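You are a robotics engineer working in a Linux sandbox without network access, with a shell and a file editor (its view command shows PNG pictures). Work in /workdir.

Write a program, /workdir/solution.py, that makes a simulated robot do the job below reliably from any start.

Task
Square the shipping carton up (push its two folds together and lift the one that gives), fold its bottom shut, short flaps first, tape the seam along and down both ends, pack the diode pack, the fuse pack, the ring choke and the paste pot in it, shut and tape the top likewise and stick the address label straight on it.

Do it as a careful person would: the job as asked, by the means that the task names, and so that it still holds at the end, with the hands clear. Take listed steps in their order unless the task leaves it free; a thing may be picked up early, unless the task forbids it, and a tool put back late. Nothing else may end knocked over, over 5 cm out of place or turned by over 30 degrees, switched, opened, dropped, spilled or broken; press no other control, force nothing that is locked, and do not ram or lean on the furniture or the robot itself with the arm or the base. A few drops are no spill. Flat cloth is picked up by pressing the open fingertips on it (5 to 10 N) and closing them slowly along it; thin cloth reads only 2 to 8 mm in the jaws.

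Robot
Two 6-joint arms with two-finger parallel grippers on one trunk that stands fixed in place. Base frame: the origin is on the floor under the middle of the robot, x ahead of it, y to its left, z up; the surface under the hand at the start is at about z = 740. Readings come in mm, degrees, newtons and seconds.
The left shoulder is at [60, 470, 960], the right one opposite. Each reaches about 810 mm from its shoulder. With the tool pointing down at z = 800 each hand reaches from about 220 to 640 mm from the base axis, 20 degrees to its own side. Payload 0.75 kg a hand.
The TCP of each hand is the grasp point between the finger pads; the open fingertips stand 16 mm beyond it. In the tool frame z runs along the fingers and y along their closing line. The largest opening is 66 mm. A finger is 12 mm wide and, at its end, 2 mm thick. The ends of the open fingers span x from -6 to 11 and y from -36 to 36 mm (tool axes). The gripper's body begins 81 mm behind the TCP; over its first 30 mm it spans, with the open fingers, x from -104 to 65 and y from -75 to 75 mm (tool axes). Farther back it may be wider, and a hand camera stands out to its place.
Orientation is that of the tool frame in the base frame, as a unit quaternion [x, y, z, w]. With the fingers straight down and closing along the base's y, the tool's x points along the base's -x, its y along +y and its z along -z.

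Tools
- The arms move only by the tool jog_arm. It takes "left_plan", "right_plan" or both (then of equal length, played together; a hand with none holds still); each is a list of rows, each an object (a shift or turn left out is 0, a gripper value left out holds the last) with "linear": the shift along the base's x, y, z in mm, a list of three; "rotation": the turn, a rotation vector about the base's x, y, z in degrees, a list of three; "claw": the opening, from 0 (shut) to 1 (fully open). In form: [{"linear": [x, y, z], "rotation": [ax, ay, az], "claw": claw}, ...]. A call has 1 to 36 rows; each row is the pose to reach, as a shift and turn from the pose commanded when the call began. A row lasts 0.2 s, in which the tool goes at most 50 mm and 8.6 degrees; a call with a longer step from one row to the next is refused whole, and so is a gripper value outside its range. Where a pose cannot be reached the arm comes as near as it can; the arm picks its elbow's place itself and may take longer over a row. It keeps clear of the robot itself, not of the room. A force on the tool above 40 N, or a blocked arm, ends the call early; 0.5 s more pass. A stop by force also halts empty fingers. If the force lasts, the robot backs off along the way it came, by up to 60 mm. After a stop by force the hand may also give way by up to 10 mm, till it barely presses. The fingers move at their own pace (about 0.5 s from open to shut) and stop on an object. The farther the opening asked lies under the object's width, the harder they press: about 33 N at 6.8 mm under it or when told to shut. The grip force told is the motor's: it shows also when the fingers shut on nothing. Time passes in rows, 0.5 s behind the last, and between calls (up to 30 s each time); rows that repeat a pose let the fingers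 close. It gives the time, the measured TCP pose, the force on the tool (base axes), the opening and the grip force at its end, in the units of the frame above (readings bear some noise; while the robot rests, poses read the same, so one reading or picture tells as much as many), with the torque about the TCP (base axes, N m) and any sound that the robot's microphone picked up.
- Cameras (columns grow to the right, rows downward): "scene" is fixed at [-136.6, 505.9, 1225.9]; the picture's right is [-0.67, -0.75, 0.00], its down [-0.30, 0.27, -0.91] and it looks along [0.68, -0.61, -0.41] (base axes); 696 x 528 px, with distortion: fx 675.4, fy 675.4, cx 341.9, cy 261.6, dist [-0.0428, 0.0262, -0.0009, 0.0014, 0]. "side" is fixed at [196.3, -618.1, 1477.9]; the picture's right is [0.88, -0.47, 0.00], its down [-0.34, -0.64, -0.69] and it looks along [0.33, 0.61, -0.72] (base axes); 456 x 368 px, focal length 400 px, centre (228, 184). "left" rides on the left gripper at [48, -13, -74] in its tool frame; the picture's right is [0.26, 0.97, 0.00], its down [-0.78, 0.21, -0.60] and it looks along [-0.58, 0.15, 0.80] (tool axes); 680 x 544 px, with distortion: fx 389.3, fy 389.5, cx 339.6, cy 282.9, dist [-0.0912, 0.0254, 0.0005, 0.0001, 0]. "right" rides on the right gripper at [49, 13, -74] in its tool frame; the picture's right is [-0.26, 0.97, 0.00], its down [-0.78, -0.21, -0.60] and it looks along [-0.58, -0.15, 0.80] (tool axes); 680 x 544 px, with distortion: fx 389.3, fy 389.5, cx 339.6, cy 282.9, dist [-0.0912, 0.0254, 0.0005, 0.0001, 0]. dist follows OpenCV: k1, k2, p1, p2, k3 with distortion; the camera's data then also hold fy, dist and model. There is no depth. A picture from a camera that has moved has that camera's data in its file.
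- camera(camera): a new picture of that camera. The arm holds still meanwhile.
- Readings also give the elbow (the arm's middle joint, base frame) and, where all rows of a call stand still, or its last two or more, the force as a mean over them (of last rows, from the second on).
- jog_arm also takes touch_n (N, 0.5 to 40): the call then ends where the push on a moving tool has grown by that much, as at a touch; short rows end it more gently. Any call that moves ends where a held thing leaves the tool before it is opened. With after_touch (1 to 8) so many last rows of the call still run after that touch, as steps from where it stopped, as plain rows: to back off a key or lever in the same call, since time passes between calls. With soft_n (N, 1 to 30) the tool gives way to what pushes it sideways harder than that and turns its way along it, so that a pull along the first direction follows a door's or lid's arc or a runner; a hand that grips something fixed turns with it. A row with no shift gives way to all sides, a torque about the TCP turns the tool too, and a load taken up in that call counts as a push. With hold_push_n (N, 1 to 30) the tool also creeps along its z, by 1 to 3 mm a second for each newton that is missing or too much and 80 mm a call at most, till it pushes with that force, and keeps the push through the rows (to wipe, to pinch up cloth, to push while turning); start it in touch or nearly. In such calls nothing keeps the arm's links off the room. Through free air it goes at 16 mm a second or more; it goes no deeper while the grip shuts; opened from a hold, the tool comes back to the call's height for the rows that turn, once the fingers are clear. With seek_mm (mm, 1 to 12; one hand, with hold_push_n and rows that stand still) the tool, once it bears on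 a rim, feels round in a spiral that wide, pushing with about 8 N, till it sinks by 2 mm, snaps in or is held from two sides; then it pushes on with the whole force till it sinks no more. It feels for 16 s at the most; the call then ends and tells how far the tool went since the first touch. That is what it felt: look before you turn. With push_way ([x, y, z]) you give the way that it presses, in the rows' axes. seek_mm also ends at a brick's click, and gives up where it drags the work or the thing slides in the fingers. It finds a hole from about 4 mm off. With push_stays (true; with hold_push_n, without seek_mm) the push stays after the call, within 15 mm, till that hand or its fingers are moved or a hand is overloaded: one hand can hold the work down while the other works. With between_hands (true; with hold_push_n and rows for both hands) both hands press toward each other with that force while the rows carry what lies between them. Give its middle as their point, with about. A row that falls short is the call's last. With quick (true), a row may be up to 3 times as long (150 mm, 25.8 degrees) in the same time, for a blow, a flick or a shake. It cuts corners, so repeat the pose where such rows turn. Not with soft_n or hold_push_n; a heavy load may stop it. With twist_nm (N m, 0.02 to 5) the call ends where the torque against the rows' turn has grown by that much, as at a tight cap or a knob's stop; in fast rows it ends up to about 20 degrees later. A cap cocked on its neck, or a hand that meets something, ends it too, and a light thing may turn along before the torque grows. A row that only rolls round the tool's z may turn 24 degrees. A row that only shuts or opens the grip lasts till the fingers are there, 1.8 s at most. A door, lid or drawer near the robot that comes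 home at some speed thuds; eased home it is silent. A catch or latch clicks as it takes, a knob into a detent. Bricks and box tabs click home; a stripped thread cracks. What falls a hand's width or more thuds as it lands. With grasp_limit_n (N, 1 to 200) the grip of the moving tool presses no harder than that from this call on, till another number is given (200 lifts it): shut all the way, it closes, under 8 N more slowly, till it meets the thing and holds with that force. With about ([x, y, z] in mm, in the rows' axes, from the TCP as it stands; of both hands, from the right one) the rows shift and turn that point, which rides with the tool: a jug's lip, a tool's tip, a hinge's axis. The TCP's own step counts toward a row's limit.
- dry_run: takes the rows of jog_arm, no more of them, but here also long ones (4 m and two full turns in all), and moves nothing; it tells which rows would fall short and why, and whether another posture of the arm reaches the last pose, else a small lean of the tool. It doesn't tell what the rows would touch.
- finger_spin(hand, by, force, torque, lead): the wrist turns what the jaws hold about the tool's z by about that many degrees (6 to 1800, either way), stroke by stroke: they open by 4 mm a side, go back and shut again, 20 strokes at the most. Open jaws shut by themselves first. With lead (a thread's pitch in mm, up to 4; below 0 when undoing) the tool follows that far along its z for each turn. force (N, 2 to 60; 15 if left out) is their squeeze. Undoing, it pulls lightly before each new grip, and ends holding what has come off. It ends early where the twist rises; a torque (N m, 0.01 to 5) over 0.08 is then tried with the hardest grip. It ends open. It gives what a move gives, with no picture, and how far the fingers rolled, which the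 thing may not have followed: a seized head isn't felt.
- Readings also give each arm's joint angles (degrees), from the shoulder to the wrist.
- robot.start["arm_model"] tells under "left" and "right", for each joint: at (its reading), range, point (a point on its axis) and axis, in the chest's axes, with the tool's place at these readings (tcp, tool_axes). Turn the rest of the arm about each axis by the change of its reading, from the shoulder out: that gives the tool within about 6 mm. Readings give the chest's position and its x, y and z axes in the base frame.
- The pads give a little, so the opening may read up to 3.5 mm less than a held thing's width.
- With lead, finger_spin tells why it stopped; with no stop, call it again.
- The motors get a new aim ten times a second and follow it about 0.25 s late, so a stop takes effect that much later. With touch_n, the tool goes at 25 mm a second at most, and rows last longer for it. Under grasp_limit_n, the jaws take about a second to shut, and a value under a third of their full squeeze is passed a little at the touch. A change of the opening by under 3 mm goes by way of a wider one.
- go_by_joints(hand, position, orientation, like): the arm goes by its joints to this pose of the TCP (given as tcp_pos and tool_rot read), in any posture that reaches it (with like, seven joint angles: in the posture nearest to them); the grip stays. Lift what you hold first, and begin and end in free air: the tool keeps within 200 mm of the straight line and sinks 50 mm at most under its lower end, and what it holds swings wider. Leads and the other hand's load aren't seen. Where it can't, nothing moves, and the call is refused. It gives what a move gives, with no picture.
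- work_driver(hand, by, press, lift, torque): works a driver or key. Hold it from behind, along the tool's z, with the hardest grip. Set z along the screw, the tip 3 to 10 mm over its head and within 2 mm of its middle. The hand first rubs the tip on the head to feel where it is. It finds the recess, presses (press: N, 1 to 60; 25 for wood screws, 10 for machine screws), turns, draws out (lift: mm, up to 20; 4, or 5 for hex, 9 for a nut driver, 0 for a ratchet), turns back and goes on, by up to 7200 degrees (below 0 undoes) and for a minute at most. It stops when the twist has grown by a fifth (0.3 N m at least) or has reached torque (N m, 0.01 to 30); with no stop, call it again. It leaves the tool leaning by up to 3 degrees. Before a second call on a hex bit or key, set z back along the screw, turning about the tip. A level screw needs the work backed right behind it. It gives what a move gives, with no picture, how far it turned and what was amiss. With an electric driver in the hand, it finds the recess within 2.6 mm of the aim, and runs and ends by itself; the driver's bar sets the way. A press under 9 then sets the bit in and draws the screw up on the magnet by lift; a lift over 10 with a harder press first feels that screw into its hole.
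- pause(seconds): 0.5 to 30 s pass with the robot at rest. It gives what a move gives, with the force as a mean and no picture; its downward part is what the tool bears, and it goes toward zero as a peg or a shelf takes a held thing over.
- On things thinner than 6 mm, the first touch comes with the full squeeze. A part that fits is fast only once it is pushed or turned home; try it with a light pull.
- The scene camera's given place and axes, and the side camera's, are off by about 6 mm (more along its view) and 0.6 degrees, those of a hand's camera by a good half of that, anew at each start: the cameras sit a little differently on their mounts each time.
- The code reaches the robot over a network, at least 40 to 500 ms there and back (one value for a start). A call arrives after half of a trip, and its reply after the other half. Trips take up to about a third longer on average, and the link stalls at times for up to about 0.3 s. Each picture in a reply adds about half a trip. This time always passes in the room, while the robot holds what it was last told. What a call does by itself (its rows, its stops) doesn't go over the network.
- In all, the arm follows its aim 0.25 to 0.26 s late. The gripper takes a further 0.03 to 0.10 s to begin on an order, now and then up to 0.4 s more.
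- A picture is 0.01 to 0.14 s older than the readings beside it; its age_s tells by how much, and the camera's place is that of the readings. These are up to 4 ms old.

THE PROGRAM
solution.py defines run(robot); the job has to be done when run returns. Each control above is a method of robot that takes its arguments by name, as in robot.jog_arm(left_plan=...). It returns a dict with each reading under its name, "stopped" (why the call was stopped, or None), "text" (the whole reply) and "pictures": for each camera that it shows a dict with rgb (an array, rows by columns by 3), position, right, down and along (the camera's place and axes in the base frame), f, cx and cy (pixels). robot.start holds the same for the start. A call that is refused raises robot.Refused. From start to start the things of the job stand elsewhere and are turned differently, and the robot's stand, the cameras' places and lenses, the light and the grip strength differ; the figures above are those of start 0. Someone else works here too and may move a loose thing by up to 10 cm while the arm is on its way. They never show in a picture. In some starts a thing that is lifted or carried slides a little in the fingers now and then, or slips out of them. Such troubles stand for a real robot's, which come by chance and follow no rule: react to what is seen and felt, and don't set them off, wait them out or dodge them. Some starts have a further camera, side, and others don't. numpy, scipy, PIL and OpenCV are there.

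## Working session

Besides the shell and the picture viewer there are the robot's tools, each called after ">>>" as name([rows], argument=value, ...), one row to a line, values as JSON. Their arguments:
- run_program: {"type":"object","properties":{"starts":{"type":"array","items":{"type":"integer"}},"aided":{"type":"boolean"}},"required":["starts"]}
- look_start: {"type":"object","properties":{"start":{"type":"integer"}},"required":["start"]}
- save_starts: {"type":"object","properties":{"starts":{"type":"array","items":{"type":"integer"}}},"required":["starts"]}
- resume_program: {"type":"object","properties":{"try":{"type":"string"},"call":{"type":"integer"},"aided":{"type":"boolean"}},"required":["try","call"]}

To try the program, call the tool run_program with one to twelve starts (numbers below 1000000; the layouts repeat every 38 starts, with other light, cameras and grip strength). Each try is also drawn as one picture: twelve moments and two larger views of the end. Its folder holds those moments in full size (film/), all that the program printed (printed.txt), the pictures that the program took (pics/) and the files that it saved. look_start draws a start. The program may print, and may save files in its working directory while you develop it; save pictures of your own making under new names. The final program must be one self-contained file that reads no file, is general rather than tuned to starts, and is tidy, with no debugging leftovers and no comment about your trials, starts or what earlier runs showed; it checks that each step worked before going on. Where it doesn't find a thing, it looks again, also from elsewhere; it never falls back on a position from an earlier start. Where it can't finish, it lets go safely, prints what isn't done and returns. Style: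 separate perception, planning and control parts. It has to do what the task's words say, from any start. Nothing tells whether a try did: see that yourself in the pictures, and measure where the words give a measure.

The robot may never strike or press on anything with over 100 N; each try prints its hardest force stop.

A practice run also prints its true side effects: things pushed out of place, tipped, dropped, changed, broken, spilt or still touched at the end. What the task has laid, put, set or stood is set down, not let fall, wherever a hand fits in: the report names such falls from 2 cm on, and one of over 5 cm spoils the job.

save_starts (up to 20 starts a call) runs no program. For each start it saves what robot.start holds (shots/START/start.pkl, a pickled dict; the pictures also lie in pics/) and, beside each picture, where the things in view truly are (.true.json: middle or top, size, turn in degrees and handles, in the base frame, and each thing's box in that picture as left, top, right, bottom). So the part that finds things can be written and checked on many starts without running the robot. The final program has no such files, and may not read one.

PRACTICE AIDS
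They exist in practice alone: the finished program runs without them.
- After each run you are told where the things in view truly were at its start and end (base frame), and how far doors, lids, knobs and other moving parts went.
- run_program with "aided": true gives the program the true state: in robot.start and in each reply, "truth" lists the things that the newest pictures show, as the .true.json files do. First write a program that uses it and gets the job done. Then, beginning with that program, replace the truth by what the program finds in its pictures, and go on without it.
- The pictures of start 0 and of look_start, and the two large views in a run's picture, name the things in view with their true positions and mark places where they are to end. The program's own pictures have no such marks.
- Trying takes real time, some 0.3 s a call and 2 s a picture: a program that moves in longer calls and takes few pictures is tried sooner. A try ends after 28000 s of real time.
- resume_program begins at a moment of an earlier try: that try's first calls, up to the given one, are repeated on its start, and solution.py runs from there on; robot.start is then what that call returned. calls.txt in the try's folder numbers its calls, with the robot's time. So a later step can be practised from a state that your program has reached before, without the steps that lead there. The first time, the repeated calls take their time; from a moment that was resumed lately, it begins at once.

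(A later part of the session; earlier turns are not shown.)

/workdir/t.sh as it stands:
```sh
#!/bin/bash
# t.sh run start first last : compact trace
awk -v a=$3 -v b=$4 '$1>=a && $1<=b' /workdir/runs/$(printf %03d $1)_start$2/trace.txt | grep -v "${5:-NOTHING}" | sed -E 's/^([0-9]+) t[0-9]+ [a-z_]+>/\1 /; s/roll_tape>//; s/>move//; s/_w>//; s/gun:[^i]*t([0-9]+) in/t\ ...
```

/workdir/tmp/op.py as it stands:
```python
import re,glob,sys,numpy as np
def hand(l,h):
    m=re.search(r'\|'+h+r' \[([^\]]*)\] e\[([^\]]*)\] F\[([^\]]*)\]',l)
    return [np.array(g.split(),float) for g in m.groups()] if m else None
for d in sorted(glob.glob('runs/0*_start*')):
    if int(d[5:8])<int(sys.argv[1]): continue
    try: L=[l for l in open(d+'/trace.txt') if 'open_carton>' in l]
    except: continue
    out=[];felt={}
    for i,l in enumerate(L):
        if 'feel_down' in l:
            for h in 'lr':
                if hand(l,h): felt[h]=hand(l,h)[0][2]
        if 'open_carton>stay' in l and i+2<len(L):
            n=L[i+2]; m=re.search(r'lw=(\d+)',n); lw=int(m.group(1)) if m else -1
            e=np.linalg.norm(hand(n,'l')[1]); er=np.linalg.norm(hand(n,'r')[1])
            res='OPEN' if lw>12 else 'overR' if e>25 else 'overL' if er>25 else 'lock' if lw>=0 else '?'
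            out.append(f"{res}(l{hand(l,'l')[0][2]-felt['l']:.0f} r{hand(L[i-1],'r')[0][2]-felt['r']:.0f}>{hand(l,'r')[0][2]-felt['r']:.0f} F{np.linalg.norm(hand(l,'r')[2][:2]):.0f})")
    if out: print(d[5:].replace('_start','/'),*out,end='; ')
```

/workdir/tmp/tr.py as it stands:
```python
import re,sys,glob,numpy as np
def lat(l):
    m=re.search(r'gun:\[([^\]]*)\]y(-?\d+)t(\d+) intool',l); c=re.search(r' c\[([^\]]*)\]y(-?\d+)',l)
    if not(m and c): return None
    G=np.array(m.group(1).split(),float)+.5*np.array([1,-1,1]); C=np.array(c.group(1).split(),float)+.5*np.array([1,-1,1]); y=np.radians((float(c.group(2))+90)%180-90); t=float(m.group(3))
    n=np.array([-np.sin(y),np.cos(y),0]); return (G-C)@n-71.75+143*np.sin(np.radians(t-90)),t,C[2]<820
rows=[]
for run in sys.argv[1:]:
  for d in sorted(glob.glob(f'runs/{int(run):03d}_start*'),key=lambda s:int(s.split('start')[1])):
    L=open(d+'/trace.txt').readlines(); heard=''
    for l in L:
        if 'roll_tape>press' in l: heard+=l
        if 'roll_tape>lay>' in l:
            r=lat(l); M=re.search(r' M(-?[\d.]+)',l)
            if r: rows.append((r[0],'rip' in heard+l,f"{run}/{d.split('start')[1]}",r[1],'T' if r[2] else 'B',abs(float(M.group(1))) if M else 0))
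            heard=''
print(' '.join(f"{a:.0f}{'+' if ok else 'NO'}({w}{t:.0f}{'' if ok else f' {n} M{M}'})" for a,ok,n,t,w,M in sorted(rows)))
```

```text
truly, parts that move: shipping carton left bottom flap turns from 90 (shut) to 0 (open) degrees: 0 at the start, 0 to 118 on the way, 89.7 at the end; shipping carton front bottom flap turns from 90 (shut) to 0 (open) degrees: 0 at the start, -3.2 to 90.4 on the way, 90 at the end; shipping carton back bottom flap turns from 90 (shut) to 0 (open) degrees: 0 at the start, -3.5 to 90.6 on the way, 90 at the end; shipping carton left wall turns from 90 (shut) to 0 (open) degrees: 2 at the start, 2 to 135 on the way, 87.4 at the end; shipping carton right bottom flap turns from 90 (shut) to 0 (open) degrees: -0 at the start, -0 to 125.6 on the way, 89.7 at the end; shipping carton back wall turns from 90 (shut) to 0 (open) degrees: 178 at the start, 45 to 178 on the way, 92.6 at the end; shipping carton right wall turns from 90 (shut) to 0 (open) degrees: 2 at the start, 2 to 135 on the way, 87.4 at the end; shipping carton left top flap turns from 90 (shut) to 0 (open) degrees: 0 at the start, 0 to 126.3 on the way, 89.8 at the end

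start 34: the program ran to its end; ended at 2444 s after 1045 calls; force stops 0; side effects: none; picture: runs/076_start34/film.png
truly, at the start (base frame, mm): shipping carton middle [498.0, -49.0, 742.0], turned -99.0 degrees; diode pack middle [668.0, 223.0, 759.0], turned -170.0 degrees; shipping carton inside top [459.0, -43.0, 813.0], turned -99.0 degrees; fuse pack middle [573.0, 206.0, 760.0], turned -170.0 degrees; ring choke middle [658.0, 298.0, 756.0], turned -170.0 degrees; paste pot middle [564.0, 282.0, 760.0], turned -170.0 degrees; address label middle [364.0, 209.0, 815.0], turned -61.0 degrees; shipping carton front bottom flap middle [418.0, -36.0, 742.0], turned to 0.0 degrees (shut 90.0, open 0.0); shipping carton left bottom flap middle [426.0, -7.0, 748.0], turned to 0.0 degrees (shut 90.0, open 0.0); shipping carton back bottom flap middle [395.0, -174.0, 751.0], turned to 0.0 degrees (shut 90.0, open 0.0); label feeder middle [386.0, 221.0, 777.0], turned -61.0 degrees; shipping carton left wall middle [503.0, -19.0, 748.0], turned to 2.0 degrees (shut 90.0, open 0.0); shipping carton right bottom flap middle [394.0, -205.0, 744.0], turned to -0.0 degrees (shut 90.0, open 0.0); shipping carton back wall middle [476.0, -187.0, 751.0], turned to 178.0 degrees (shut 90.0, open 0.0); shipping carton left top flap middle [579.0, -32.0, 748.0], turned to 0.0 degrees (shut 90.0, open 0.0); shipping carton front top flap middle [578.0, -62.0, 742.0], turned to 0.0 degrees (shut 90.0, open 0.0)
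truly, at the end (base frame, mm): shipping carton middle [416.0, -202.0, 787.0], turned 158.0 degrees; diode pack middle [473.0, -117.0, 760.0], turned -110.0 degrees; shipping carton inside top [443.0, -136.0, 748.0], turned 158.0 degrees; fuse pack middle [419.0, -91.0, 762.0], turned -117.0 degrees; ring choke middle [441.0, -182.0, 757.0], turned 43.0 degrees; paste pot middle [389.0, -160.0, 762.0], turned 86.0 degrees; address label middle [448.0, -114.0, 835.0], turned -111.0 degrees; label feeder middle [386.0, 221.0, 777.0], turned -61.0 degrees; shipping carton front top flap middle [429.0, -169.0, 833.0], turned to 90.1 degrees (shut 90.0, open 0.0); red tape gun middle [499.0, -422.0, 769.0], turned -17.0 degrees; shipping carton right top flap middle [379.0, -109.0, 829.0], turned to 89.8 degrees (shut 90.0, open 0.0); shipping carton left top flap middle [501.0, -161.0, 829.0], turned to 89.8 degrees (shut 90.0, open 0.0); shipping carton back top flap middle [451.0, -100.0, 833.0], turned to 90.1 degrees (shut 90.0, open 0.0); shipping carton front bottom flap middle [429.0, -169.0, 742.0], turned to 90.0 degrees (shut 90.0, open 0.0); shipping carton right wall middle [345.0, -97.0, 787.0], turned to 87.4 degrees (shut 90.0, open 0.0); shipping carton left wall middle [535.0, -172.0, 787.0], turned to 87.4 degrees (shut 90.0, open 0.0)
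truly, parts that move: shipping carton front bottom flap turns from 90 (shut) to 0 (open) degrees: 0 at the start, -2.8 to 90.4 on the way, 90 at the end; shipping carton left bottom flap turns from 90 (shut) to 0 (open) degrees: 0 at the start, 0 to 128.5 on the way, 89.7 at the end; shipping carton back bottom flap turns from 90 (shut) to 0 (open) degrees: 0 at the start, -2.8 to 90.5 on the way, 90 at the end; shipping carton left wall turns from 90 (shut) to 0 (open) degrees: 2 at the start, 2 to 135 on the way, 87.4 at the end; shipping carton right bottom flap turns from 90 (shut) to 0 (open) degrees: -0 at the start, -0.1 to 125.7 on the way, 89.7 at the end; shipping carton back wall turns from 90 (shut) to 0 (open) degrees: 178 at the start, 45 to 178 on the way, 92.6 at the end; shipping carton left top flap turns from 90 (shut) to 0 (open) degrees: 0 at the start, 0 to 131.5 on the way, 89.8 at the end; shipping carton front top flap turns from 90 (shut) to 0 (open) degrees: 0 at the start, -2.3 to 90.4 on the way, 90.1 at the end

start 35: the program ran to its end; ended at 1892 s after 842 calls; force stops 0; side effects: none; picture: runs/076_start35/film.png
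truly, at the start (base frame, mm): shipping carton middle [383.0, -111.0, 742.0], turned -97.0 degrees; diode pack middle [640.0, 234.0, 759.0], turned -96.0 degrees; shipping carton inside top [344.0, -106.0, 813.0], turned -97.0 degrees; fuse pack middle [631.0, 137.0, 760.0], turned -96.0 degrees; ring choke middle [565.0, 244.0, 756.0], turned -96.0 degrees; paste pot middle [556.0, 149.0, 760.0], turned -96.0 degrees; address label middle [334.0, 138.0, 815.0], turned -68.0 degrees; shipping carton left bottom flap middle [310.0, -72.0, 748.0], turned to 0.0 degrees (shut 90.0, open 0.0); shipping carton left wall middle [387.0, -82.0, 748.0], turned to 2.0 degrees (shut 90.0, open 0.0); shipping carton front bottom flap middle [302.0, -101.0, 742.0], turned to 0.0 degrees (shut 90.0, open 0.0); shipping carton left top flap middle [464.0, -91.0, 748.0], turned to 0.0 degrees (shut 90.0, open 0.0); shipping carton front top flap middle [464.0, -122.0, 742.0], turned to 0.0 degrees (shut 90.0, open 0.0); shipping carton back bottom flap middle [285.0, -240.0, 751.0], turned to 0.0 degrees (shut 90.0, open 0.0); shipping carton back wall middle [365.0, -250.0, 751.0], turned to 178.0 degrees (shut 90.0, open 0.0); shipping carton right bottom flap middle [285.0, -270.0, 744.0], turned to -0.0 degrees (shut 90.0, open 0.0); shipping carton back top flap middle [446.0, -261.0, 751.0], turned to 0.0 degrees (shut 90.0, open 0.0)
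truly, at the end (base frame, mm): shipping carton middle [396.0, -193.0, 787.0], turned 156.0 degrees; diode pack middle [457.0, -109.0, 760.0], turned 68.0 degrees; shipping carton inside top [425.0, -127.0, 748.0], turned 156.0 degrees; fuse pack middle [400.0, -84.0, 762.0], turned -117.0 degrees; ring choke middle [425.0, -177.0, 757.0], turned -39.0 degrees; paste pot middle [372.0, -153.0, 762.0], turned 103.0 degrees; address label middle [428.0, -104.0, 835.0], turned -113.0 degrees; shipping carton front top flap middle [411.0, -160.0, 833.0], turned to 90.1 degrees (shut 90.0, open 0.0); shipping carton left top flap middle [482.0, -154.0, 829.0], turned to 89.9 degrees (shut 90.0, open 0.0); label feeder middle [351.0, 149.0, 777.0], turned -69.0 degrees; red tape gun middle [475.0, -511.0, 769.0], turned 0.0 degrees; shipping carton back top flap middle [434.0, -92.0, 833.0], turned to 90.2 degrees (shut 90.0, open 0.0); shipping carton front bottom flap middle [411.0, -160.0, 742.0], turned to 90.0 degrees (shut 90.0, open 0.0); shipping carton left wall middle [516.0, -167.0, 787.0], turned to 87.3 degrees (shut 90.0, open 0.0); shipping carton right wall middle [329.0, -85.0, 787.0], turned to 87.3 degrees (shut 90.0, open 0.0); shipping carton left bottom flap middle [482.0, -154.0, 745.0], turned to 89.7 degrees (shut 90.0, open 0.0)
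truly, parts that move: shipping carton left bottom flap turns from 90 (shut) to 0 (open) degrees: 0 at the start, 0 to 129.5 on the way, 89.7 at the end; shipping carton left wall turns from 90 (shut) to 0 (open) degrees: 2 at the start, 2 to 92 on the way, 87.3 at the end; shipping carton front bottom flap turns from 90 (shut) to 0 (open) degrees: 0 at the start, -4.4 to 90.4 on the way, 90 at the end; shipping carton left top flap turns from 90 (shut) to 0 (open) degrees: 0 at the start, 0 to 131.6 on the way, 89.9 at the end; shipping carton front top flap turns from 90 (shut) to 0 (open) degrees: 0 at the start, -5.4 to 90.4 on the way, 90.1 at the end; shipping carton back bottom flap turns from 90 (shut) to 0 (open) degrees: 0 at the start, -5.7 to 90.5 on the way, 90 at the end; shipping carton back wall turns from 90 (shut) to 0 (open) degrees: 178 at the start, 45 to 178 on the way, 92.7 at the end; shipping carton right bottom flap turns from 90 (shut) to 0 (open) degrees: -0 at the start, -0.2 to 125 on the way, 89.7 at the end

start 36: the program ran to its end; ended at 3054 s after 1317 calls; force stops 0; side effects: none; picture: runs/076_start36/film.png
truly, at the start (base frame, mm): shipping carton middle [405.0, -115.0, 742.0], turned -90.0 degrees; diode pack middle [558.0, 207.0, 759.0], turned -90.0 degrees; shipping carton inside top [365.0, -115.0, 813.0], turned -90.0 degrees; fuse pack middle [558.0, 110.0, 760.0], turned -90.0 degrees; ring choke middle [482.0, 210.0, 756.0], turned -90.0 degrees; paste pot middle [482.0, 115.0, 760.0], turned -90.0 degrees; address label middle [314.0, 150.0, 815.0], turned -90.0 degrees; label feeder middle [340.0, 150.0, 777.0], turned -90.0 degrees; shipping carton left bottom flap middle [328.0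, -85.0, 748.0], turned to 0.0 degrees (shut 90.0, open 0.0); shipping carton front bottom flap middle [324.0, -115.0, 742.0], turned to 0.0 degrees (shut 90.0, open 0.0); shipping carton left wall middle [405.0, -85.0, 748.0], turned to 2.0 degrees (shut 90.0, open 0.0); shipping carton back bottom flap middle [324.0, -255.0, 751.0], turned to 0.0 degrees (shut 90.0, open 0.0); shipping carton back wall middle [405.0, -255.0, 751.0], turned to 178.0 degrees (shut 90.0, open 0.0); shipping carton right bottom flap middle [327.0, -285.0, 744.0], turned to -0.0 degrees (shut 90.0, open 0.0); shipping carton left top flap middle [482.0, -85.0, 748.0], turned to 0.0 degrees (shut 90.0, open 0.0); shipping carton right wall middle [405.0, -285.0, 744.0], turned to 2.0 degrees (shut 90.0, open 0.0)
truly, at the end (base frame, mm): shipping carton middle [394.0, -201.0, 787.0], turned 155.0 degrees; diode pack middle [455.0, -122.0, 761.0], turned -112.0 degrees; shipping carton inside top [424.0, -136.0, 748.0], turned 155.0 degrees; fuse pack middle [405.0, -87.0, 762.0], turned -112.0 degrees; ring choke middle [422.0, -185.0, 757.0], turned 82.0 degrees; paste pot middle [370.0, -159.0, 762.0], turned -48.0 degrees; address label middle [432.0, -116.0, 835.0], turned -114.0 degrees; shipping carton front top flap middle [409.0, -169.0, 833.0], turned to 90.2 degrees (shut 90.0, open 0.0); red tape gun middle [449.0, -484.0, 769.0], turned 4.0 degrees; shipping carton left top flap middle [480.0, -164.0, 829.0], turned to 89.9 degrees (shut 90.0, open 0.0); label feeder middle [345.0, 153.0, 777.0], turned -79.0 degrees; shipping carton right top flap middle [362.0, -105.0, 829.0], turned to 89.9 degrees (shut 90.0, open 0.0); shipping carton back top flap middle [433.0,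 -101.0, 833.0], turned to 90.2 degrees (shut 90.0, open 0.0); shipping carton front bottom flap middle [409.0, -169.0, 742.0], turned to 90.0 degrees (shut 90.0, open 0.0); shipping carton left wall middle [513.0, -178.0, 787.0], turned to 87.3 degrees (shut 90.0, open 0.0); shipping carton right wall middle [329.0, -92.0, 787.0], turned to 87.3 degrees (shut 90.0, open 0.0)
truly, parts that move: shipping carton left bottom flap turns from 90 (shut) to 0 (open) degrees: 0 at the start, -0.5 to 125.7 on the way, 89.7 at the end; shipping carton front bottom flap turns from 90 (shut) to 0 (open) degrees: 0 at the start, -0.6 to 90.4 on the way, 90 at the end; shipping carton left wall turns from 90 (shut) to 0 (open) degrees: 2 at the start, 2 to 135 on the way, 87.3 at the end; shipping carton back bottom flap turns from 90 (shut) to 0 (open) degrees: 0 at the start, -0.5 to 90.5 on the way, 90 at the end; shipping carton back wall turns from 90 (shut) to 0 (open) degrees: 178 at the start, 45 to 178 on the way, 92.7 at the end; shipping carton right bottom flap turns from 90 (shut) to 0 (open) degrees: -0 at the start, -0 to 125.9 on the way, 89.7 at the end; shipping carton left top flap turns from 90 (shut) to 0 (open) degrees: 0 at the start, 0 to 131.6 on the way, 89.9 at the end; shipping carton right wall turns from 90 (shut) to 0 (open) degrees: 2 at the start, 2 to 135 on the way, 87.3 at the end
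```

```bash
cd /workdir; cp -r prog prog_76; for d in runs/076_*; do echo $d; grep -E "TROUBLE|FAILED|stopped|== end" $d/out.txt | cut -c1-120; done; python tmp/tr.py 76; python tmp/op.py 76
```

```text
runs/076_start31
== end call 821 t1846 real 3109 cpu 69
runs/076_start32
TROUBLE out of reach @ 128 overbend>see>see_carton>look>travel>_t
TROUBLE the diode pack is not where it was seen @ 444 pack>fetch_good>take>confirm>_t
== end call 884 t2267 real 3597 cpu 76
runs/076_start33
TROUBLE the ring choke is not where it was seen @ 480 pack>fetch_good>take>confirm>_t
== end call 848 t2207 real 3278 cpu 60
runs/076_start34
TROUBLE the carton is not where it was seen @ 102 overbend>approach>confirm_carton>_t
TROUBLE the tape does not take on the near end @ 306 tape>roll_tape>lay_near_end>_t
TROUBLE the tape does not take on the near end @ 414 tape>roll_tape>lay_near_end>_t
== end call 1045 t2444 real 3898 cpu 72
runs/076_start35
62 !! ['stopped in row 3 (right hand): the arm was blocked (hand on something outside); the commanded pose is now the me
TROUBLE stopped in row 3 (right hand): the arm was blocked (hand on something outside); the commanded pose is now the me
TROUBLE the fuse pack is not where it was seen @ 435 pack>fetch_good>take>confirm>_t
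TROUBLE the fuse pack is not where it was seen @ 447 pack>fetch_good>take>confirm>_t
== end call 842 t1892 real 3278 cpu 69
runs/076_start36
TROUBLE the seam is not taped shut @ 316 tape>_t
TROUBLE the seam is not taped shut @ 434 tape>_t
TROUBLE the seam is not taped shut @ 549 tape>_t
TROUBLE the tape does not stick to the flaps @ 629 tape>roll_tape>lay_top>_t
685 !! ['stopped in row 11 (right hand): the held thing left the tool; the commanded pose is now the measured one']
TROUBLE stopped in row 11 (right hand): the held thing left the tool; the commanded pose is now the measured one @ 685 t
713 !! ['stopped in row 11 (right hand): the held thing left the tool; the commanded pose is now the measured one']
TROUBLE stopped in row 11 (right hand): the held thing left the tool; the commanded pose is now the measured one @ 713 t
TROUBLE the fuse pack is not where it was seen @ 935 pack>fetch_good>take>confirm>_t
TROUBLE the paste pot is not where it was seen @ 1015 pack>fetch_good>take>confirm>_t
TROUBLE the paste pot is not where it was seen @ 1026 pack>fetch_good>take>confirm>_t
== end call 1317 t3054 real 5144 cpu 89
runs/076_start44
TROUBLE the carton fell flat again @ 115 open_carton>_t
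== end call 884 t1967 real 3153 cpu 66
runs/076_start51
TROUBLE the paste pot is not where it was seen @ 582 pack>fetch_good>take>confirm>_t
== end call 927 t2081 real 3353 cpu 79
runs/076_start54
TROUBLE the diode pack is not where it was seen @ 395 pack>fetch_good>take>confirm>_t
== end call 840 t2167 real 3237 cpu 63
runs/076_start60
485 !! ['stopped in row 1 (right hand): the held thing left the tool; the commanded pose is now the measured one']
TROUBLE stopped in row 1 (right hand): the held thing left the tool; the commanded pose is now the measured one @ 485 pa
TROUBLE the tape does not stick to the flaps @ 736 tape>roll_tape>lay_top>_t
== end call 990 t2414 real 3840 cpu 71
runs/076_start65
TROUBLE the tape does not take on the near end @ 318 tape>roll_tape>lay_near_end>_t
343 !! ['stopped in row 10 (right hand): the held thing left the tool; the commanded pose is now the measured one']
TROUBLE stopped in row 10 (right hand): the held thing left the tool; the commanded pose is now the measured one @ 343 r
TROUBLE the gun was not found @ 371 tape>fetch_gun>find_gun>find>_t
TROUBLE the gun was not found @ 399 tape>fetch_gun>find_gun>find>_t
TROUBLE the gun was not found @ 427 tape>fetch_gun>find_gun>find>_t
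TROUBLE the gun was not found @ 455 tape>fetch_gun>find_gun>find>_t
TROUBLE the gun was not found @ 483 tape>fetch_gun>find_gun>find>_t
TROUBLE the gun was not found @ 511 tape>fetch_gun>find_gun>find>_t
511 FAILED ("Trouble(Trouble('the gun was not found'))", ['attempt'])
== end call 548 t1297 real 2079 cpu 49
runs/076_start67
TROUBLE the feeder was not found @ 774 restore_feeder>find_feeder>find>_t
== end call 802 t1780 real 2947 cpu 55
-9+(T88) -4+(T89) -3+(B89) -3+(T89) -2+(T89) -2+(B89) -1+(B89) -1+(B90) -0+(B89) -0+(B88) -0+(T90) 0+(B90) 0+(B90) 0+(B89) 1+(B89) 1+(B90) 1+(B89) 2+(B90) 2+(T89) 2+(B89) 2+(T91) 3+(B90) 3+(B90) 3+(T90) 4+(B89) 4+(T90) 5+(T90) 5+(B91) 6+(T90) 7+(T92)
076/31 OPEN(l0 r3>3 F11); 076/32 OPEN(l0 r5>6 F13); 076/33 OPEN(l0 r4>4 F16); 076/34 OPEN(l0 r7>7 F13); 076/35 OPEN(l0 r3>3 F13); 076/36 OPEN(l1 r5>5 F13); 076/44 overR(l6 r6>6 F6) OPEN(l0 r7>7 F15); 076/51 OPEN(l1 r6>5 F15); 076/54 OPEN(l0 r7>6 F14); 076/60 OPEN(l0 r5>5 F16); 076/65 OPEN(l0 r4>4 F13); 076/67 OPEN(l-1 r6>6 F14); 
```

```bash
cd /workdir && ./t.sh 76 65 296 350 | cut -c1-260
```

```text
296 roll |r [541 -111 1065] e[2 0 -8] F[9 0 -11] g16.9/25 c[411 -232 856]y-1t90 t89 tool[-57 25 -32] M-0.93 heard: rip
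297 lay>roll |r [542 -111 1094] e[2 1 -7] F[9 -1 -10] g17.1/25 c[411 -232 856]y-1t90 t89 tool[-57 26 -33] M-0.95 heard: rip, rip
298 roll |r [518 -112 1123] e[2 0 -6] F[16 5 -6] g15.4/25 c[411 -232 856]y-1t90 t89 tool[-59 21 -33] M0.10 heard: rip
299 roll |r [519 -114 1121] e[3 -3 3] F[4 1 12] g15.4/25 c[411 -232 856]y-1t90 t89 tool[-58 20 -33] M0.24
300 lay_top><genexpr>>lay>roll |r [477 -115 1121] e[4 -4 1] F[9 2 4] g15.4/25 c[411 -232 856]y-1t90 t88 tool[-59 21 -33] M-0.03 heard: rip
301 lay_top><genexpr>>lay>roll |r [432 -115 1121] e[3 -4 0] F[9 2 4] g15.4/25 c[411 -232 856]y-1t90 t88 tool[-59 21 -33] M0.01 heard: rip, rip
302 lift_off |l [355 -161 913] e[-2 1 -7] F[0 -3 -6] g65.6/0 c[411 -231 856]y-1t90 t88 tool[-59 20 -34] M-0.03
303 lift_off |l [348 -160 952] e[1 1 -6] F[1 -1 -5] g65.6/0 c[411 -231 856]y-1t90 t88 tool[-59 21 -34] M-0.00
304 press_top>travel |l [399 -109 944] e[0 1 5] F[-5 6 -4] g0.0/20 c[411 -231 856]y-1t90 t88 tool[-59 21 -34] M0.04
305 press_top |l [400 -111 908] e[1 -1 0] F[4 -3 16] g0.0/20 c[411 -231 856]y-1t90 t88 tool[-59 21 -34] M0.05
306 lay_top><genexpr>>lay>roll |r [370 -114 1121] e[2 -3 0] F[8 3 4] g15.4/25 c[411 -231 856]y-1t90 t88 tool[-59 20 -34] M-0.08 heard: rip, rip
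307 lay_top><genexpr>>lay>roll |r [311 -114 1120] e[3 -4 -1] F[6 2 3] g15.4/25 c[411 -231 856]y-1t90 t88 tool[-59 20 -34] M-0.10 heard: rip, rip
308 roll |r [304 -113 1125] e[1 -2 -5] F[6 2 -7] g15.4/25 c[411 -231 856]y-1t90 t88 tool[-58 21 -35] M0.11
310 roll |r [112 -112 1008] e[2 -2 -5] F[2 -1 2] g15.4/26 c[411 -231 856]y-1t90 t86 tool[-61 20 -35] M0.34
311 lay_near_end>roll |r [111 -112 1004] e[2 -3 -4] F[1 0 3] g15.4/24 c[411 -231 856]y-1t90 t86 tool[-61 21 -35] M0.38
312 lay_near_end>press>roll |r [127 -111 1002] e[2 -2 -6] F[-3 -3 -8] g15.4/25 c[411 -231 856]y-1t90 t86 tool[-61 19 -36] M0.63
313 lay_near_end>press>roll |r [129 -111 1005] e[4 -2 -3] F[-6 -4 -2] g15.6/25 c[411 -231 856]y-1t90 t89 tool[-60 18 -39] M0.88
314 lay_near_end>press>roll |r [129 -111 1005] e[5 -1 -4] F[-7 -3 -2] g15.6/25 c[411 -231 856]y-1t90 t88 tool[-60 18 -39] M0.91
315 lay_near_end>press>roll |r [130 -111 1004] e[5 -1 -5] F[-4 -1 -6] g15.6/25 c[412 -231 856]y0t90 t88 tool[-60 17 -39] M1.02
316 lay_near_end>roll |r [132 -113 995] e[7 -4 -4] F[-6 1 4] g16.1/25 c[414 -231 856]y0t90 t91 tool[-60 16 -42] M0.94
317 lay_near_end>roll |r [134 -114 985] e[9 -4 -3] F[-3 0 2] g16.1/25 c[416 -232 856]y1t90 t91 tool[-60 15 -43] M0.99
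318 lay_near_end>roll |r [134 -113 977] e[9 -4 -3] F[-4 1 3] g16.1/25 c[417 -232 856]y1t90 t91 tool[-60 15 -42] M0.94
319 withdraw |r [105 -112 1007] e[2 -3 -1] F[1 2 -14] g15.2/25 c[417 -232 856]y1t90 t92 tool[-59 17 -44] M0.40
320 withdraw |r [103 -144 1039] e[1 -2 -1] F[2 8 -8] g15.2/25 c[417 -232 856]y1t90 t92 tool[-59 17 -43] M0.36
321 withdraw |r [103 -145 1084] e[2 -3 -2] F[1 3 -10] g15.2/24 c[417 -232 856]y1t90 t93 tool[-59 16 -44] M0.34 heard: snap
323 withdraw>return_gun>fetch_gun>stand_gun>hang_gun |r [450 -346 1017] e[2 -3 -3] F[1 1 -1] g15.1/25 c[417 -232 856]y1t90 t84 tool[-57 18 -40] M0.08
324 withdraw>return_gun>fetch_gun>stand_gun |r [568 -388 942] e[3 -2 -1] F[-8 3 1] g15.1/25 c[417 -232 856]y1t90 t83 tool[-56 18 -38] M-0.15
325 withdraw>return_gun>fetch_gun>stand_gun |r [568 -388 927] e[2 -2 -1] F[-6 2 0] g15.1/25 c[417 -232 856]y1t90 t83 tool[-56 19 -38] M-0.14
326 withdraw>return_gun>fetch_gun>stand_gun |r [568 -388 912] e[2 -2 -1] F[-9 3 1] g15.1/25 c[417 -232 856]y1t90 t83 tool[-56 19 -38] M-0.19
327 withdraw>return_gun>fetch_gun>stand_gun |r [568 -388 898] e[3 -3 -1] F[-9 3 1] g15.1/25 c[417 -232 856]y1t90 t83 tool[-56 19 -38] M-0.14
328 withdraw>return_gun>fetch_gun>stand_gun |r [569 -389 885] e[3 -3 1] F[-4 1 6] g15.1/25 c[417 -232 856]y1t90 t83 tool[-56 18 -39] M0.20
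329 withdraw>return_gun>fetch_gun>stand_gun>stay |r [569 -389 884] e[3 -3 0] F[-4 2 5] g44.3/0 c[417 -232 856]y1t90 t90 tool[-56 19 -51] M0.03
330 withdraw>return_gun>fetch_gun>stand_gun>leave |r [537 -473 882] e[3 -3 -3] F[-7 4 4] g44.3/0 c[417 -232 856]y1t90 t90 tool[-53 18 39] M-0.05
332 withdraw>return_gun>fetch_gun>find_gun>find>look>travel |r [506 -490 1030] e[2 -3 -2] F[2 -1 -5] g66.3/0 c[417 -232 856]y1t90 
335 withdraw>return_gun>fetch_gun>grip_gun>travel |r [521 -516 881] e[2 -1 -2] F[-6 4 4] g43.7/0 c[417 -232 856]y1t90 t90 tool[-52 19 85] M-0.02
337 withdraw>return_gun>fetch_gun>grip_gun |r [544 -441 880] e[-1 0 -3] F[9 -3 -8] g43.7/0 c[417 -232 856]y1t90 t90 tool[-50 20 7] M0.03
338 withdraw>return_gun>fetch_gun>grip_gun>settle |r [545 -441 882] e[0 0 -1] F[9 -4 -9] g43.7/0 c[417 -232 856]y1t90 t90 tool[-52 21 6] M-0.02
339 withdraw>return_gun>fetch_gun>grip_gun |r [549 -431 883] e[0 -1 0] F[6 -3 -6] g43.7/0 c[417 -232 856]y1t90 t90 tool[-52 21 -5] M0.04
340 withdraw>return_gun>fetch_gun>grip_gun>close>stay |r [550 -431 883] e[0 -1 0] F[8 -4 -1] g21.6/25 c[417 -232 856]y1t90 t90 tool[-53 20 -6] M0.03
341 withdraw>return_gun>fetch_gun>hang_gun |r [433 -389 1017] e[0 0 -1] F[8 -2 -10] g21.6/25 c[417 -232 856]y1t90 t90 tool[-55 21 -6] M0.11
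342 withdraw>return_gun>hang_gun |r [530 -495 1020] e[1 -1 2] F[-9 5 -2] g21.6/25 c[417 -232 856]y1t90 t90 tool[-55 21 -5] M0.04
343 withdraw>return_gun |r [542 -465 958] e[0 0 0] F[-3 1 3] g0.3/19 c[417 -232 856]y1t90 t90 tool[-167 -16 18] M0.01
344 withdraw>stay |r [542 -465 958] e[0 0 0] F[-4 1 3] g0.3/20 c[417 -232 856]y1t90 
345 withdraw>stay |l [400 -111 909] e[0 0 0] F[-2 1 1] g0.0/20 c[417 -232 856]y1t90 
346 withdraw |l [400 -91 942] e[0 0 -7] F[11 -14 -3] g0.0/20 c[417 -232 856]y1t90 
347 see>see_carton>look>travel |l [330 18 1098] e[1 0 -4] F[8 -8 2] g65.4/0 c[417 -232 856]y1t90 
349 see>see_carton>look>travel |r [276 -282 1107] e[0 0 -4] F[4 3 5] g65.9/0 c[417 -232 856]y1t90 
```

```bash
cd /workdir && python tmp/tp.py 76 | cut -c1-220; grep -n "def " prog/f_job.py
```

```text
76 31 274 bot 30 |FP(g15.6 t90) 68 103 |- .r |W(g15.7 t90) 89rr |- .r |T .r .r .rrr .rr |N 44 |NP(dx283) 74 100r |N 83r 86 87r 66S 11
76 31 673 top 30 |FP(g15.3 t91) 71r 96 |- .Sr |W(g15.7 t91) 87r |- .r |T .rr .rr .rr .rr |N 36 |NP(dx251) 81r 107 113 |N 109r 107 106 69S 14
76 32 299 bot 24 |FP(g15.4 t89) 71 94 99 |- .r |W(g16.0 t89) 87rr |- .r |T .r .rr .rr .rrr |N 35 |NP(dx260) 67 93 99r 112 |N 102r 100 100r 48S 15
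76 32 716 top 24 |FP(g15.5 t90) 67 88r 91 |- .Sr |W(g16.2 t90) 89r |- .r |T .r .rr .rr .rr |N 38 |NP(dx240) 73r 101 116 |N 105r 98 92 56S 16
76 33 269 bot 33 |FP(g15.8 t89) 79 102 |- .r |W(g15.7 t89) 98rr |- .r |T .r .rr .rr .rr |N 35 |NP(dx269) 72 91r 116 |N 100r 104 114r 51S 10
76 33 711 top 33 |FP(g16.1 t89) 72 96r |- .Sr |W(g16.1 t89) 91r |- .r |T .rr .rr .rr .rr |N 37 |NP(dx248) 71 110r |N 114r 106 105r 59SrS 11
76 34 274 bot 23 |FP(g15.5 t90) 72 85 90 101 |W(g17.2 t89) 85rr |- .r |T .r .rr .rr .rr |N 35 |NP(dx274) 62 83 99 116 |N 107 108 108
76 34 381 bot 23 |FP(g15.9 t89) 70 84 92 92 98 97 |- .r |W(g17.7 t88) 89rr |- .r |T .r .r .rrr .rr |N 38 |NP(dx290) 63 80 102 |N 83 92 84
76 34 495 bot 23 |FP(g16.0 t89) 72 85 95 90 95 96 |- .r |W(g18.2 t89) 93rr |- .r |T .r .r .rrr .rr |N 36 |NP(dx305) 60 73r 90 |N 82 75 81 43S 12
76 34 906 top 23 |FP(g15.6 t90) 50 84r 93 |- .Sr |W(g16.9 t90) 87rr |- .r |T .r .rr .rr .rr |N 38 |NP(dx249) 72 97r 108 |N 91r 100 96 42S 13
76 35 269 bot 33 |FP(g15.1 t90) 69 98 |- .r |W(g15.1 t90) 92rr |- .r |T .r .rr .rr .rrr |N 46 |NP(dx277) 74r 93 109 |N 96r 88 93r 49S 6
76 35 693 top 33 |FP(g15.6 t89) 72r 94 |- .Sr |W(g15.5 t89) 91r |- .r |T .r .rr .rr .rr |N 35 |NP(dx243) 72 113r |N 109r 118 110r 66S 11
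76 36 250 bot 33 |FP(g15.5 t90) 76 92 99 |- .r |W(g15.6 t90) 97r |- .r |T .r .r .rrr .rr |N 35 |NP(dx282) 75 92r 108 |N 94r 95 88r 58S 13
76 36 366 bot 33 |FP(g15.8 t89) 61 98 101 |- .r |W(g15.9 t89) 94rr |- .r |T .r .r .r .rrrr |N 35 |NP(dx296) 68r 85 86 99 |N 88r 84 80r 65S 8
76 36 484 bot 33 |FP(g15.6 t89) 72 92 104 |- .r |W(g15.6 t89) 103rr |- .r |T .r .r .rrr .rrr |N 42 |NP(dx298) 62 82r 89 |N 79r 78 76r 65S 12
76 36 614 bot 33 |FP(g15.1 t89) 65 97 114 |W(g15.2 t89) 100r |T . . .
76 36 761 bot 33 |FP(g14.5 t91) 64 99 |W(g15.1 t91) 97rr |- .r |T .r .r .r .rrrr |N 44 |NP(dx307) 81r 93r |N 82 84 88r 64S 12
76 36 1166 top 33 |FP(g15.6 t90) 70 90r |- .Sr |W(g16.1 t89) 96r |- .r |T .r .rr .rr .rr |N 36 |NP(dx252) 76 109r |N 105r 110 113r 71SrS 13
76 44 333 bot 33 |FP(g16.0 t89) 60 97 107 |- .r |W(g15.8 t90) 98r |- .r |T .r .r .rr .rrr |N 39 |NP(dx298) 70r 83 99 |N 81r 86 84r 57S 15
76 44 726 top 33 |FP(g15.2 t90) 73r 95 |- .Sr |W(g15.3 t90) 97r |- .r |T .rr .rr .rr .rr |N 29 |NP(dx252) 66 102r 121 |N 118 113r 115 67rS 11
76 51 327 bot 33 |FP(g15.4 t90) 78 101 |- .r |W(g15.4 t90) 96rr |- .r |T .r .rr .rrr .rr |N 35 |NP(dx279) 66 99r |N 83r 83 84r 58S 13
76 51 759 top 32 |FP(g15.4 t89) 76r 99 |- .Sr |W(g15.4 t89) 88r |- .r |T .rr .rr .rr .rr |N 37 |NP(dx250) 74r 98 117 |N 119r 130 124r 60S 15
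76 54 251 bot 33 |FP(g15.4 t90) 78 101 |- .r |W(g15.4 t90) 98rr |- .r |T .r .rr .rrr .rr |N 37 |NP(dx287) 49 70r 93 |N 77r 75 75 44rS 10
76 54 648 top 33 |FP(g15.6 t90) 86r 93 |- .Sr |W(g15.6 t90) 89rr |- .r |T .r .rr .rr .rr |N 33 |NP(dx244) 78 107r 120 |N 116r 107 105r 64S 13
76 60 291 bot 24 |FP(g15.8 t90) 73 91 93 101 |- .r |W(g16.3 t90) 90rr |- .r |T .r .rr .rr .rr |N 33 |NP(dx259) 67 94r 107r |N 100 95 96r 47S 16
76 60 721 top 24 |FP(g14.4 t89) 51 89 106r |W(g15.1 t88) 95r |T . . .
76 60 834 top 24 |FP(g14.8 t92) 76r 92 |- .Sr |W(g15.6 t92) 76r |- .r |T .r .rr .rr .rr |N 39 |NP(dx247) 73 93r 122 |N 103r 98 107 48S 17
76 65 286 bot 25 |FP(g15.0 t90) 76 89 93 96 95 101 |- .r |W(g17.1 t89) 95rr |- .r |T .r .rr .rr .rr |N 38 |NP(dx284) 63 88 91 102 |N 94 99 94
76 67 228 bot 22 |FP(g15.5 t89) 68 88 94 102 |- .r |W(g16.5 t89) 84rr |- .r |T .r .r .rr .rr |N 34 |NP(dx289) 53 71r 97 |N 80 86 83 44S 12
76 67 625 top 22 |FP(g15.3 t90) 69 88r 84 99 |- .Sr |W(g17.2 t90) 88rr |- .r |T .r .rr .rr .rr |N 30 |NP(dx243) 80 103r 104 113r |N 97 94 90 38S 11
26:    def __init__(self, rig, scene):
31:    def look(self, hand, point, swing=0, elevation=52, distance=340, steady=False):
41:    def find(self, name, near, hands, reach=130, swing=180, rise=0, distance=340, wanted=2, side=0):
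53:    def confirm(self, hand, name, frame):
59:    def see_carton(self, hands=HANDS, flaps=()):
71:    def see_inside(self, name):
83:    def confirm_carton(self, *hands):
89:    def __init__(self, robot):
98:    def stages(self):
99:        def closing(end):
109:    def attempt(self, stage):
129:    def rest(self, *hands):
133:    def approach(self, poses, gaps, back=STANDOFF, check=True):
142:    def leave(self, *hands, back=STANDOFF):
145:    def lift_off(self, hand, shift):
151:    def withdraw(self):
170:    def recover(self):
176:    def give_up(self):
178:        def empty_hands():
191:    def calibrate(self):
206:    def find_feeder(self, reach=120):
216:    def survey(self):
233:    def shove_feeder(self, shift):
254:    def make_room(self):
263:    def restore_feeder(self):
278:    def bring(self, scores, seeds):
293:    def drag(self, goal):
314:    def draw(self, goal, flaps=range(4)):
336:    def carry(self, goal):
345:        def squeeze(carton):
363:    def open_carton(self):
376:        def poses(skew, out):
379:        def pushes(force):
382:        def span():
407:    def overbend(self):
432:    def stand_up(self):
444:    def turn_over(self):
459:    def unskew(self):
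468:    def fold_short_flaps(self):
490:    def fold_long_flap(self, hand, tool, forces, bracing):
505:    def wedge_short_flaps(self, spread):
518:    def fold_long_flaps(self):
548:    def find_gun(self):
558:    def grip_gun(self, grip):
570:    def hang_gun(self, *way):
574:    def fetch_gun(self, grip):
588:    def raise_gun(self):
598:    def stand_gun(self):
619:    def return_gun(self):
638:    def press_top(self, spot, gap, force):
644:    def check_shut(self, hand):
648:    def shut_seam(self):
664:    def roll_tape(self):
670:        def roll(force, *stations, step=5, hold=0):
674:        def press(way, force, *station):
685:        def lay(force, station):
693:        def height():
696:        def lay_top(*spots):
703:        def lay_near_end(force):
746:    def tape(self):
767:    def close(self, hand, name, grip):
779:    def check_hold(arm):
783:    def find_good(self, hand, name):
794:    def take(self, hand, name, grips):
810:    def set_aside(self, hand):
826:    def fetch_good(self, name):
841:    def put_in(self, name):
859:    def pack(self, name):
874:    def peel_label(self):
889:    def stick_label(self):
925:def run(robot):
```

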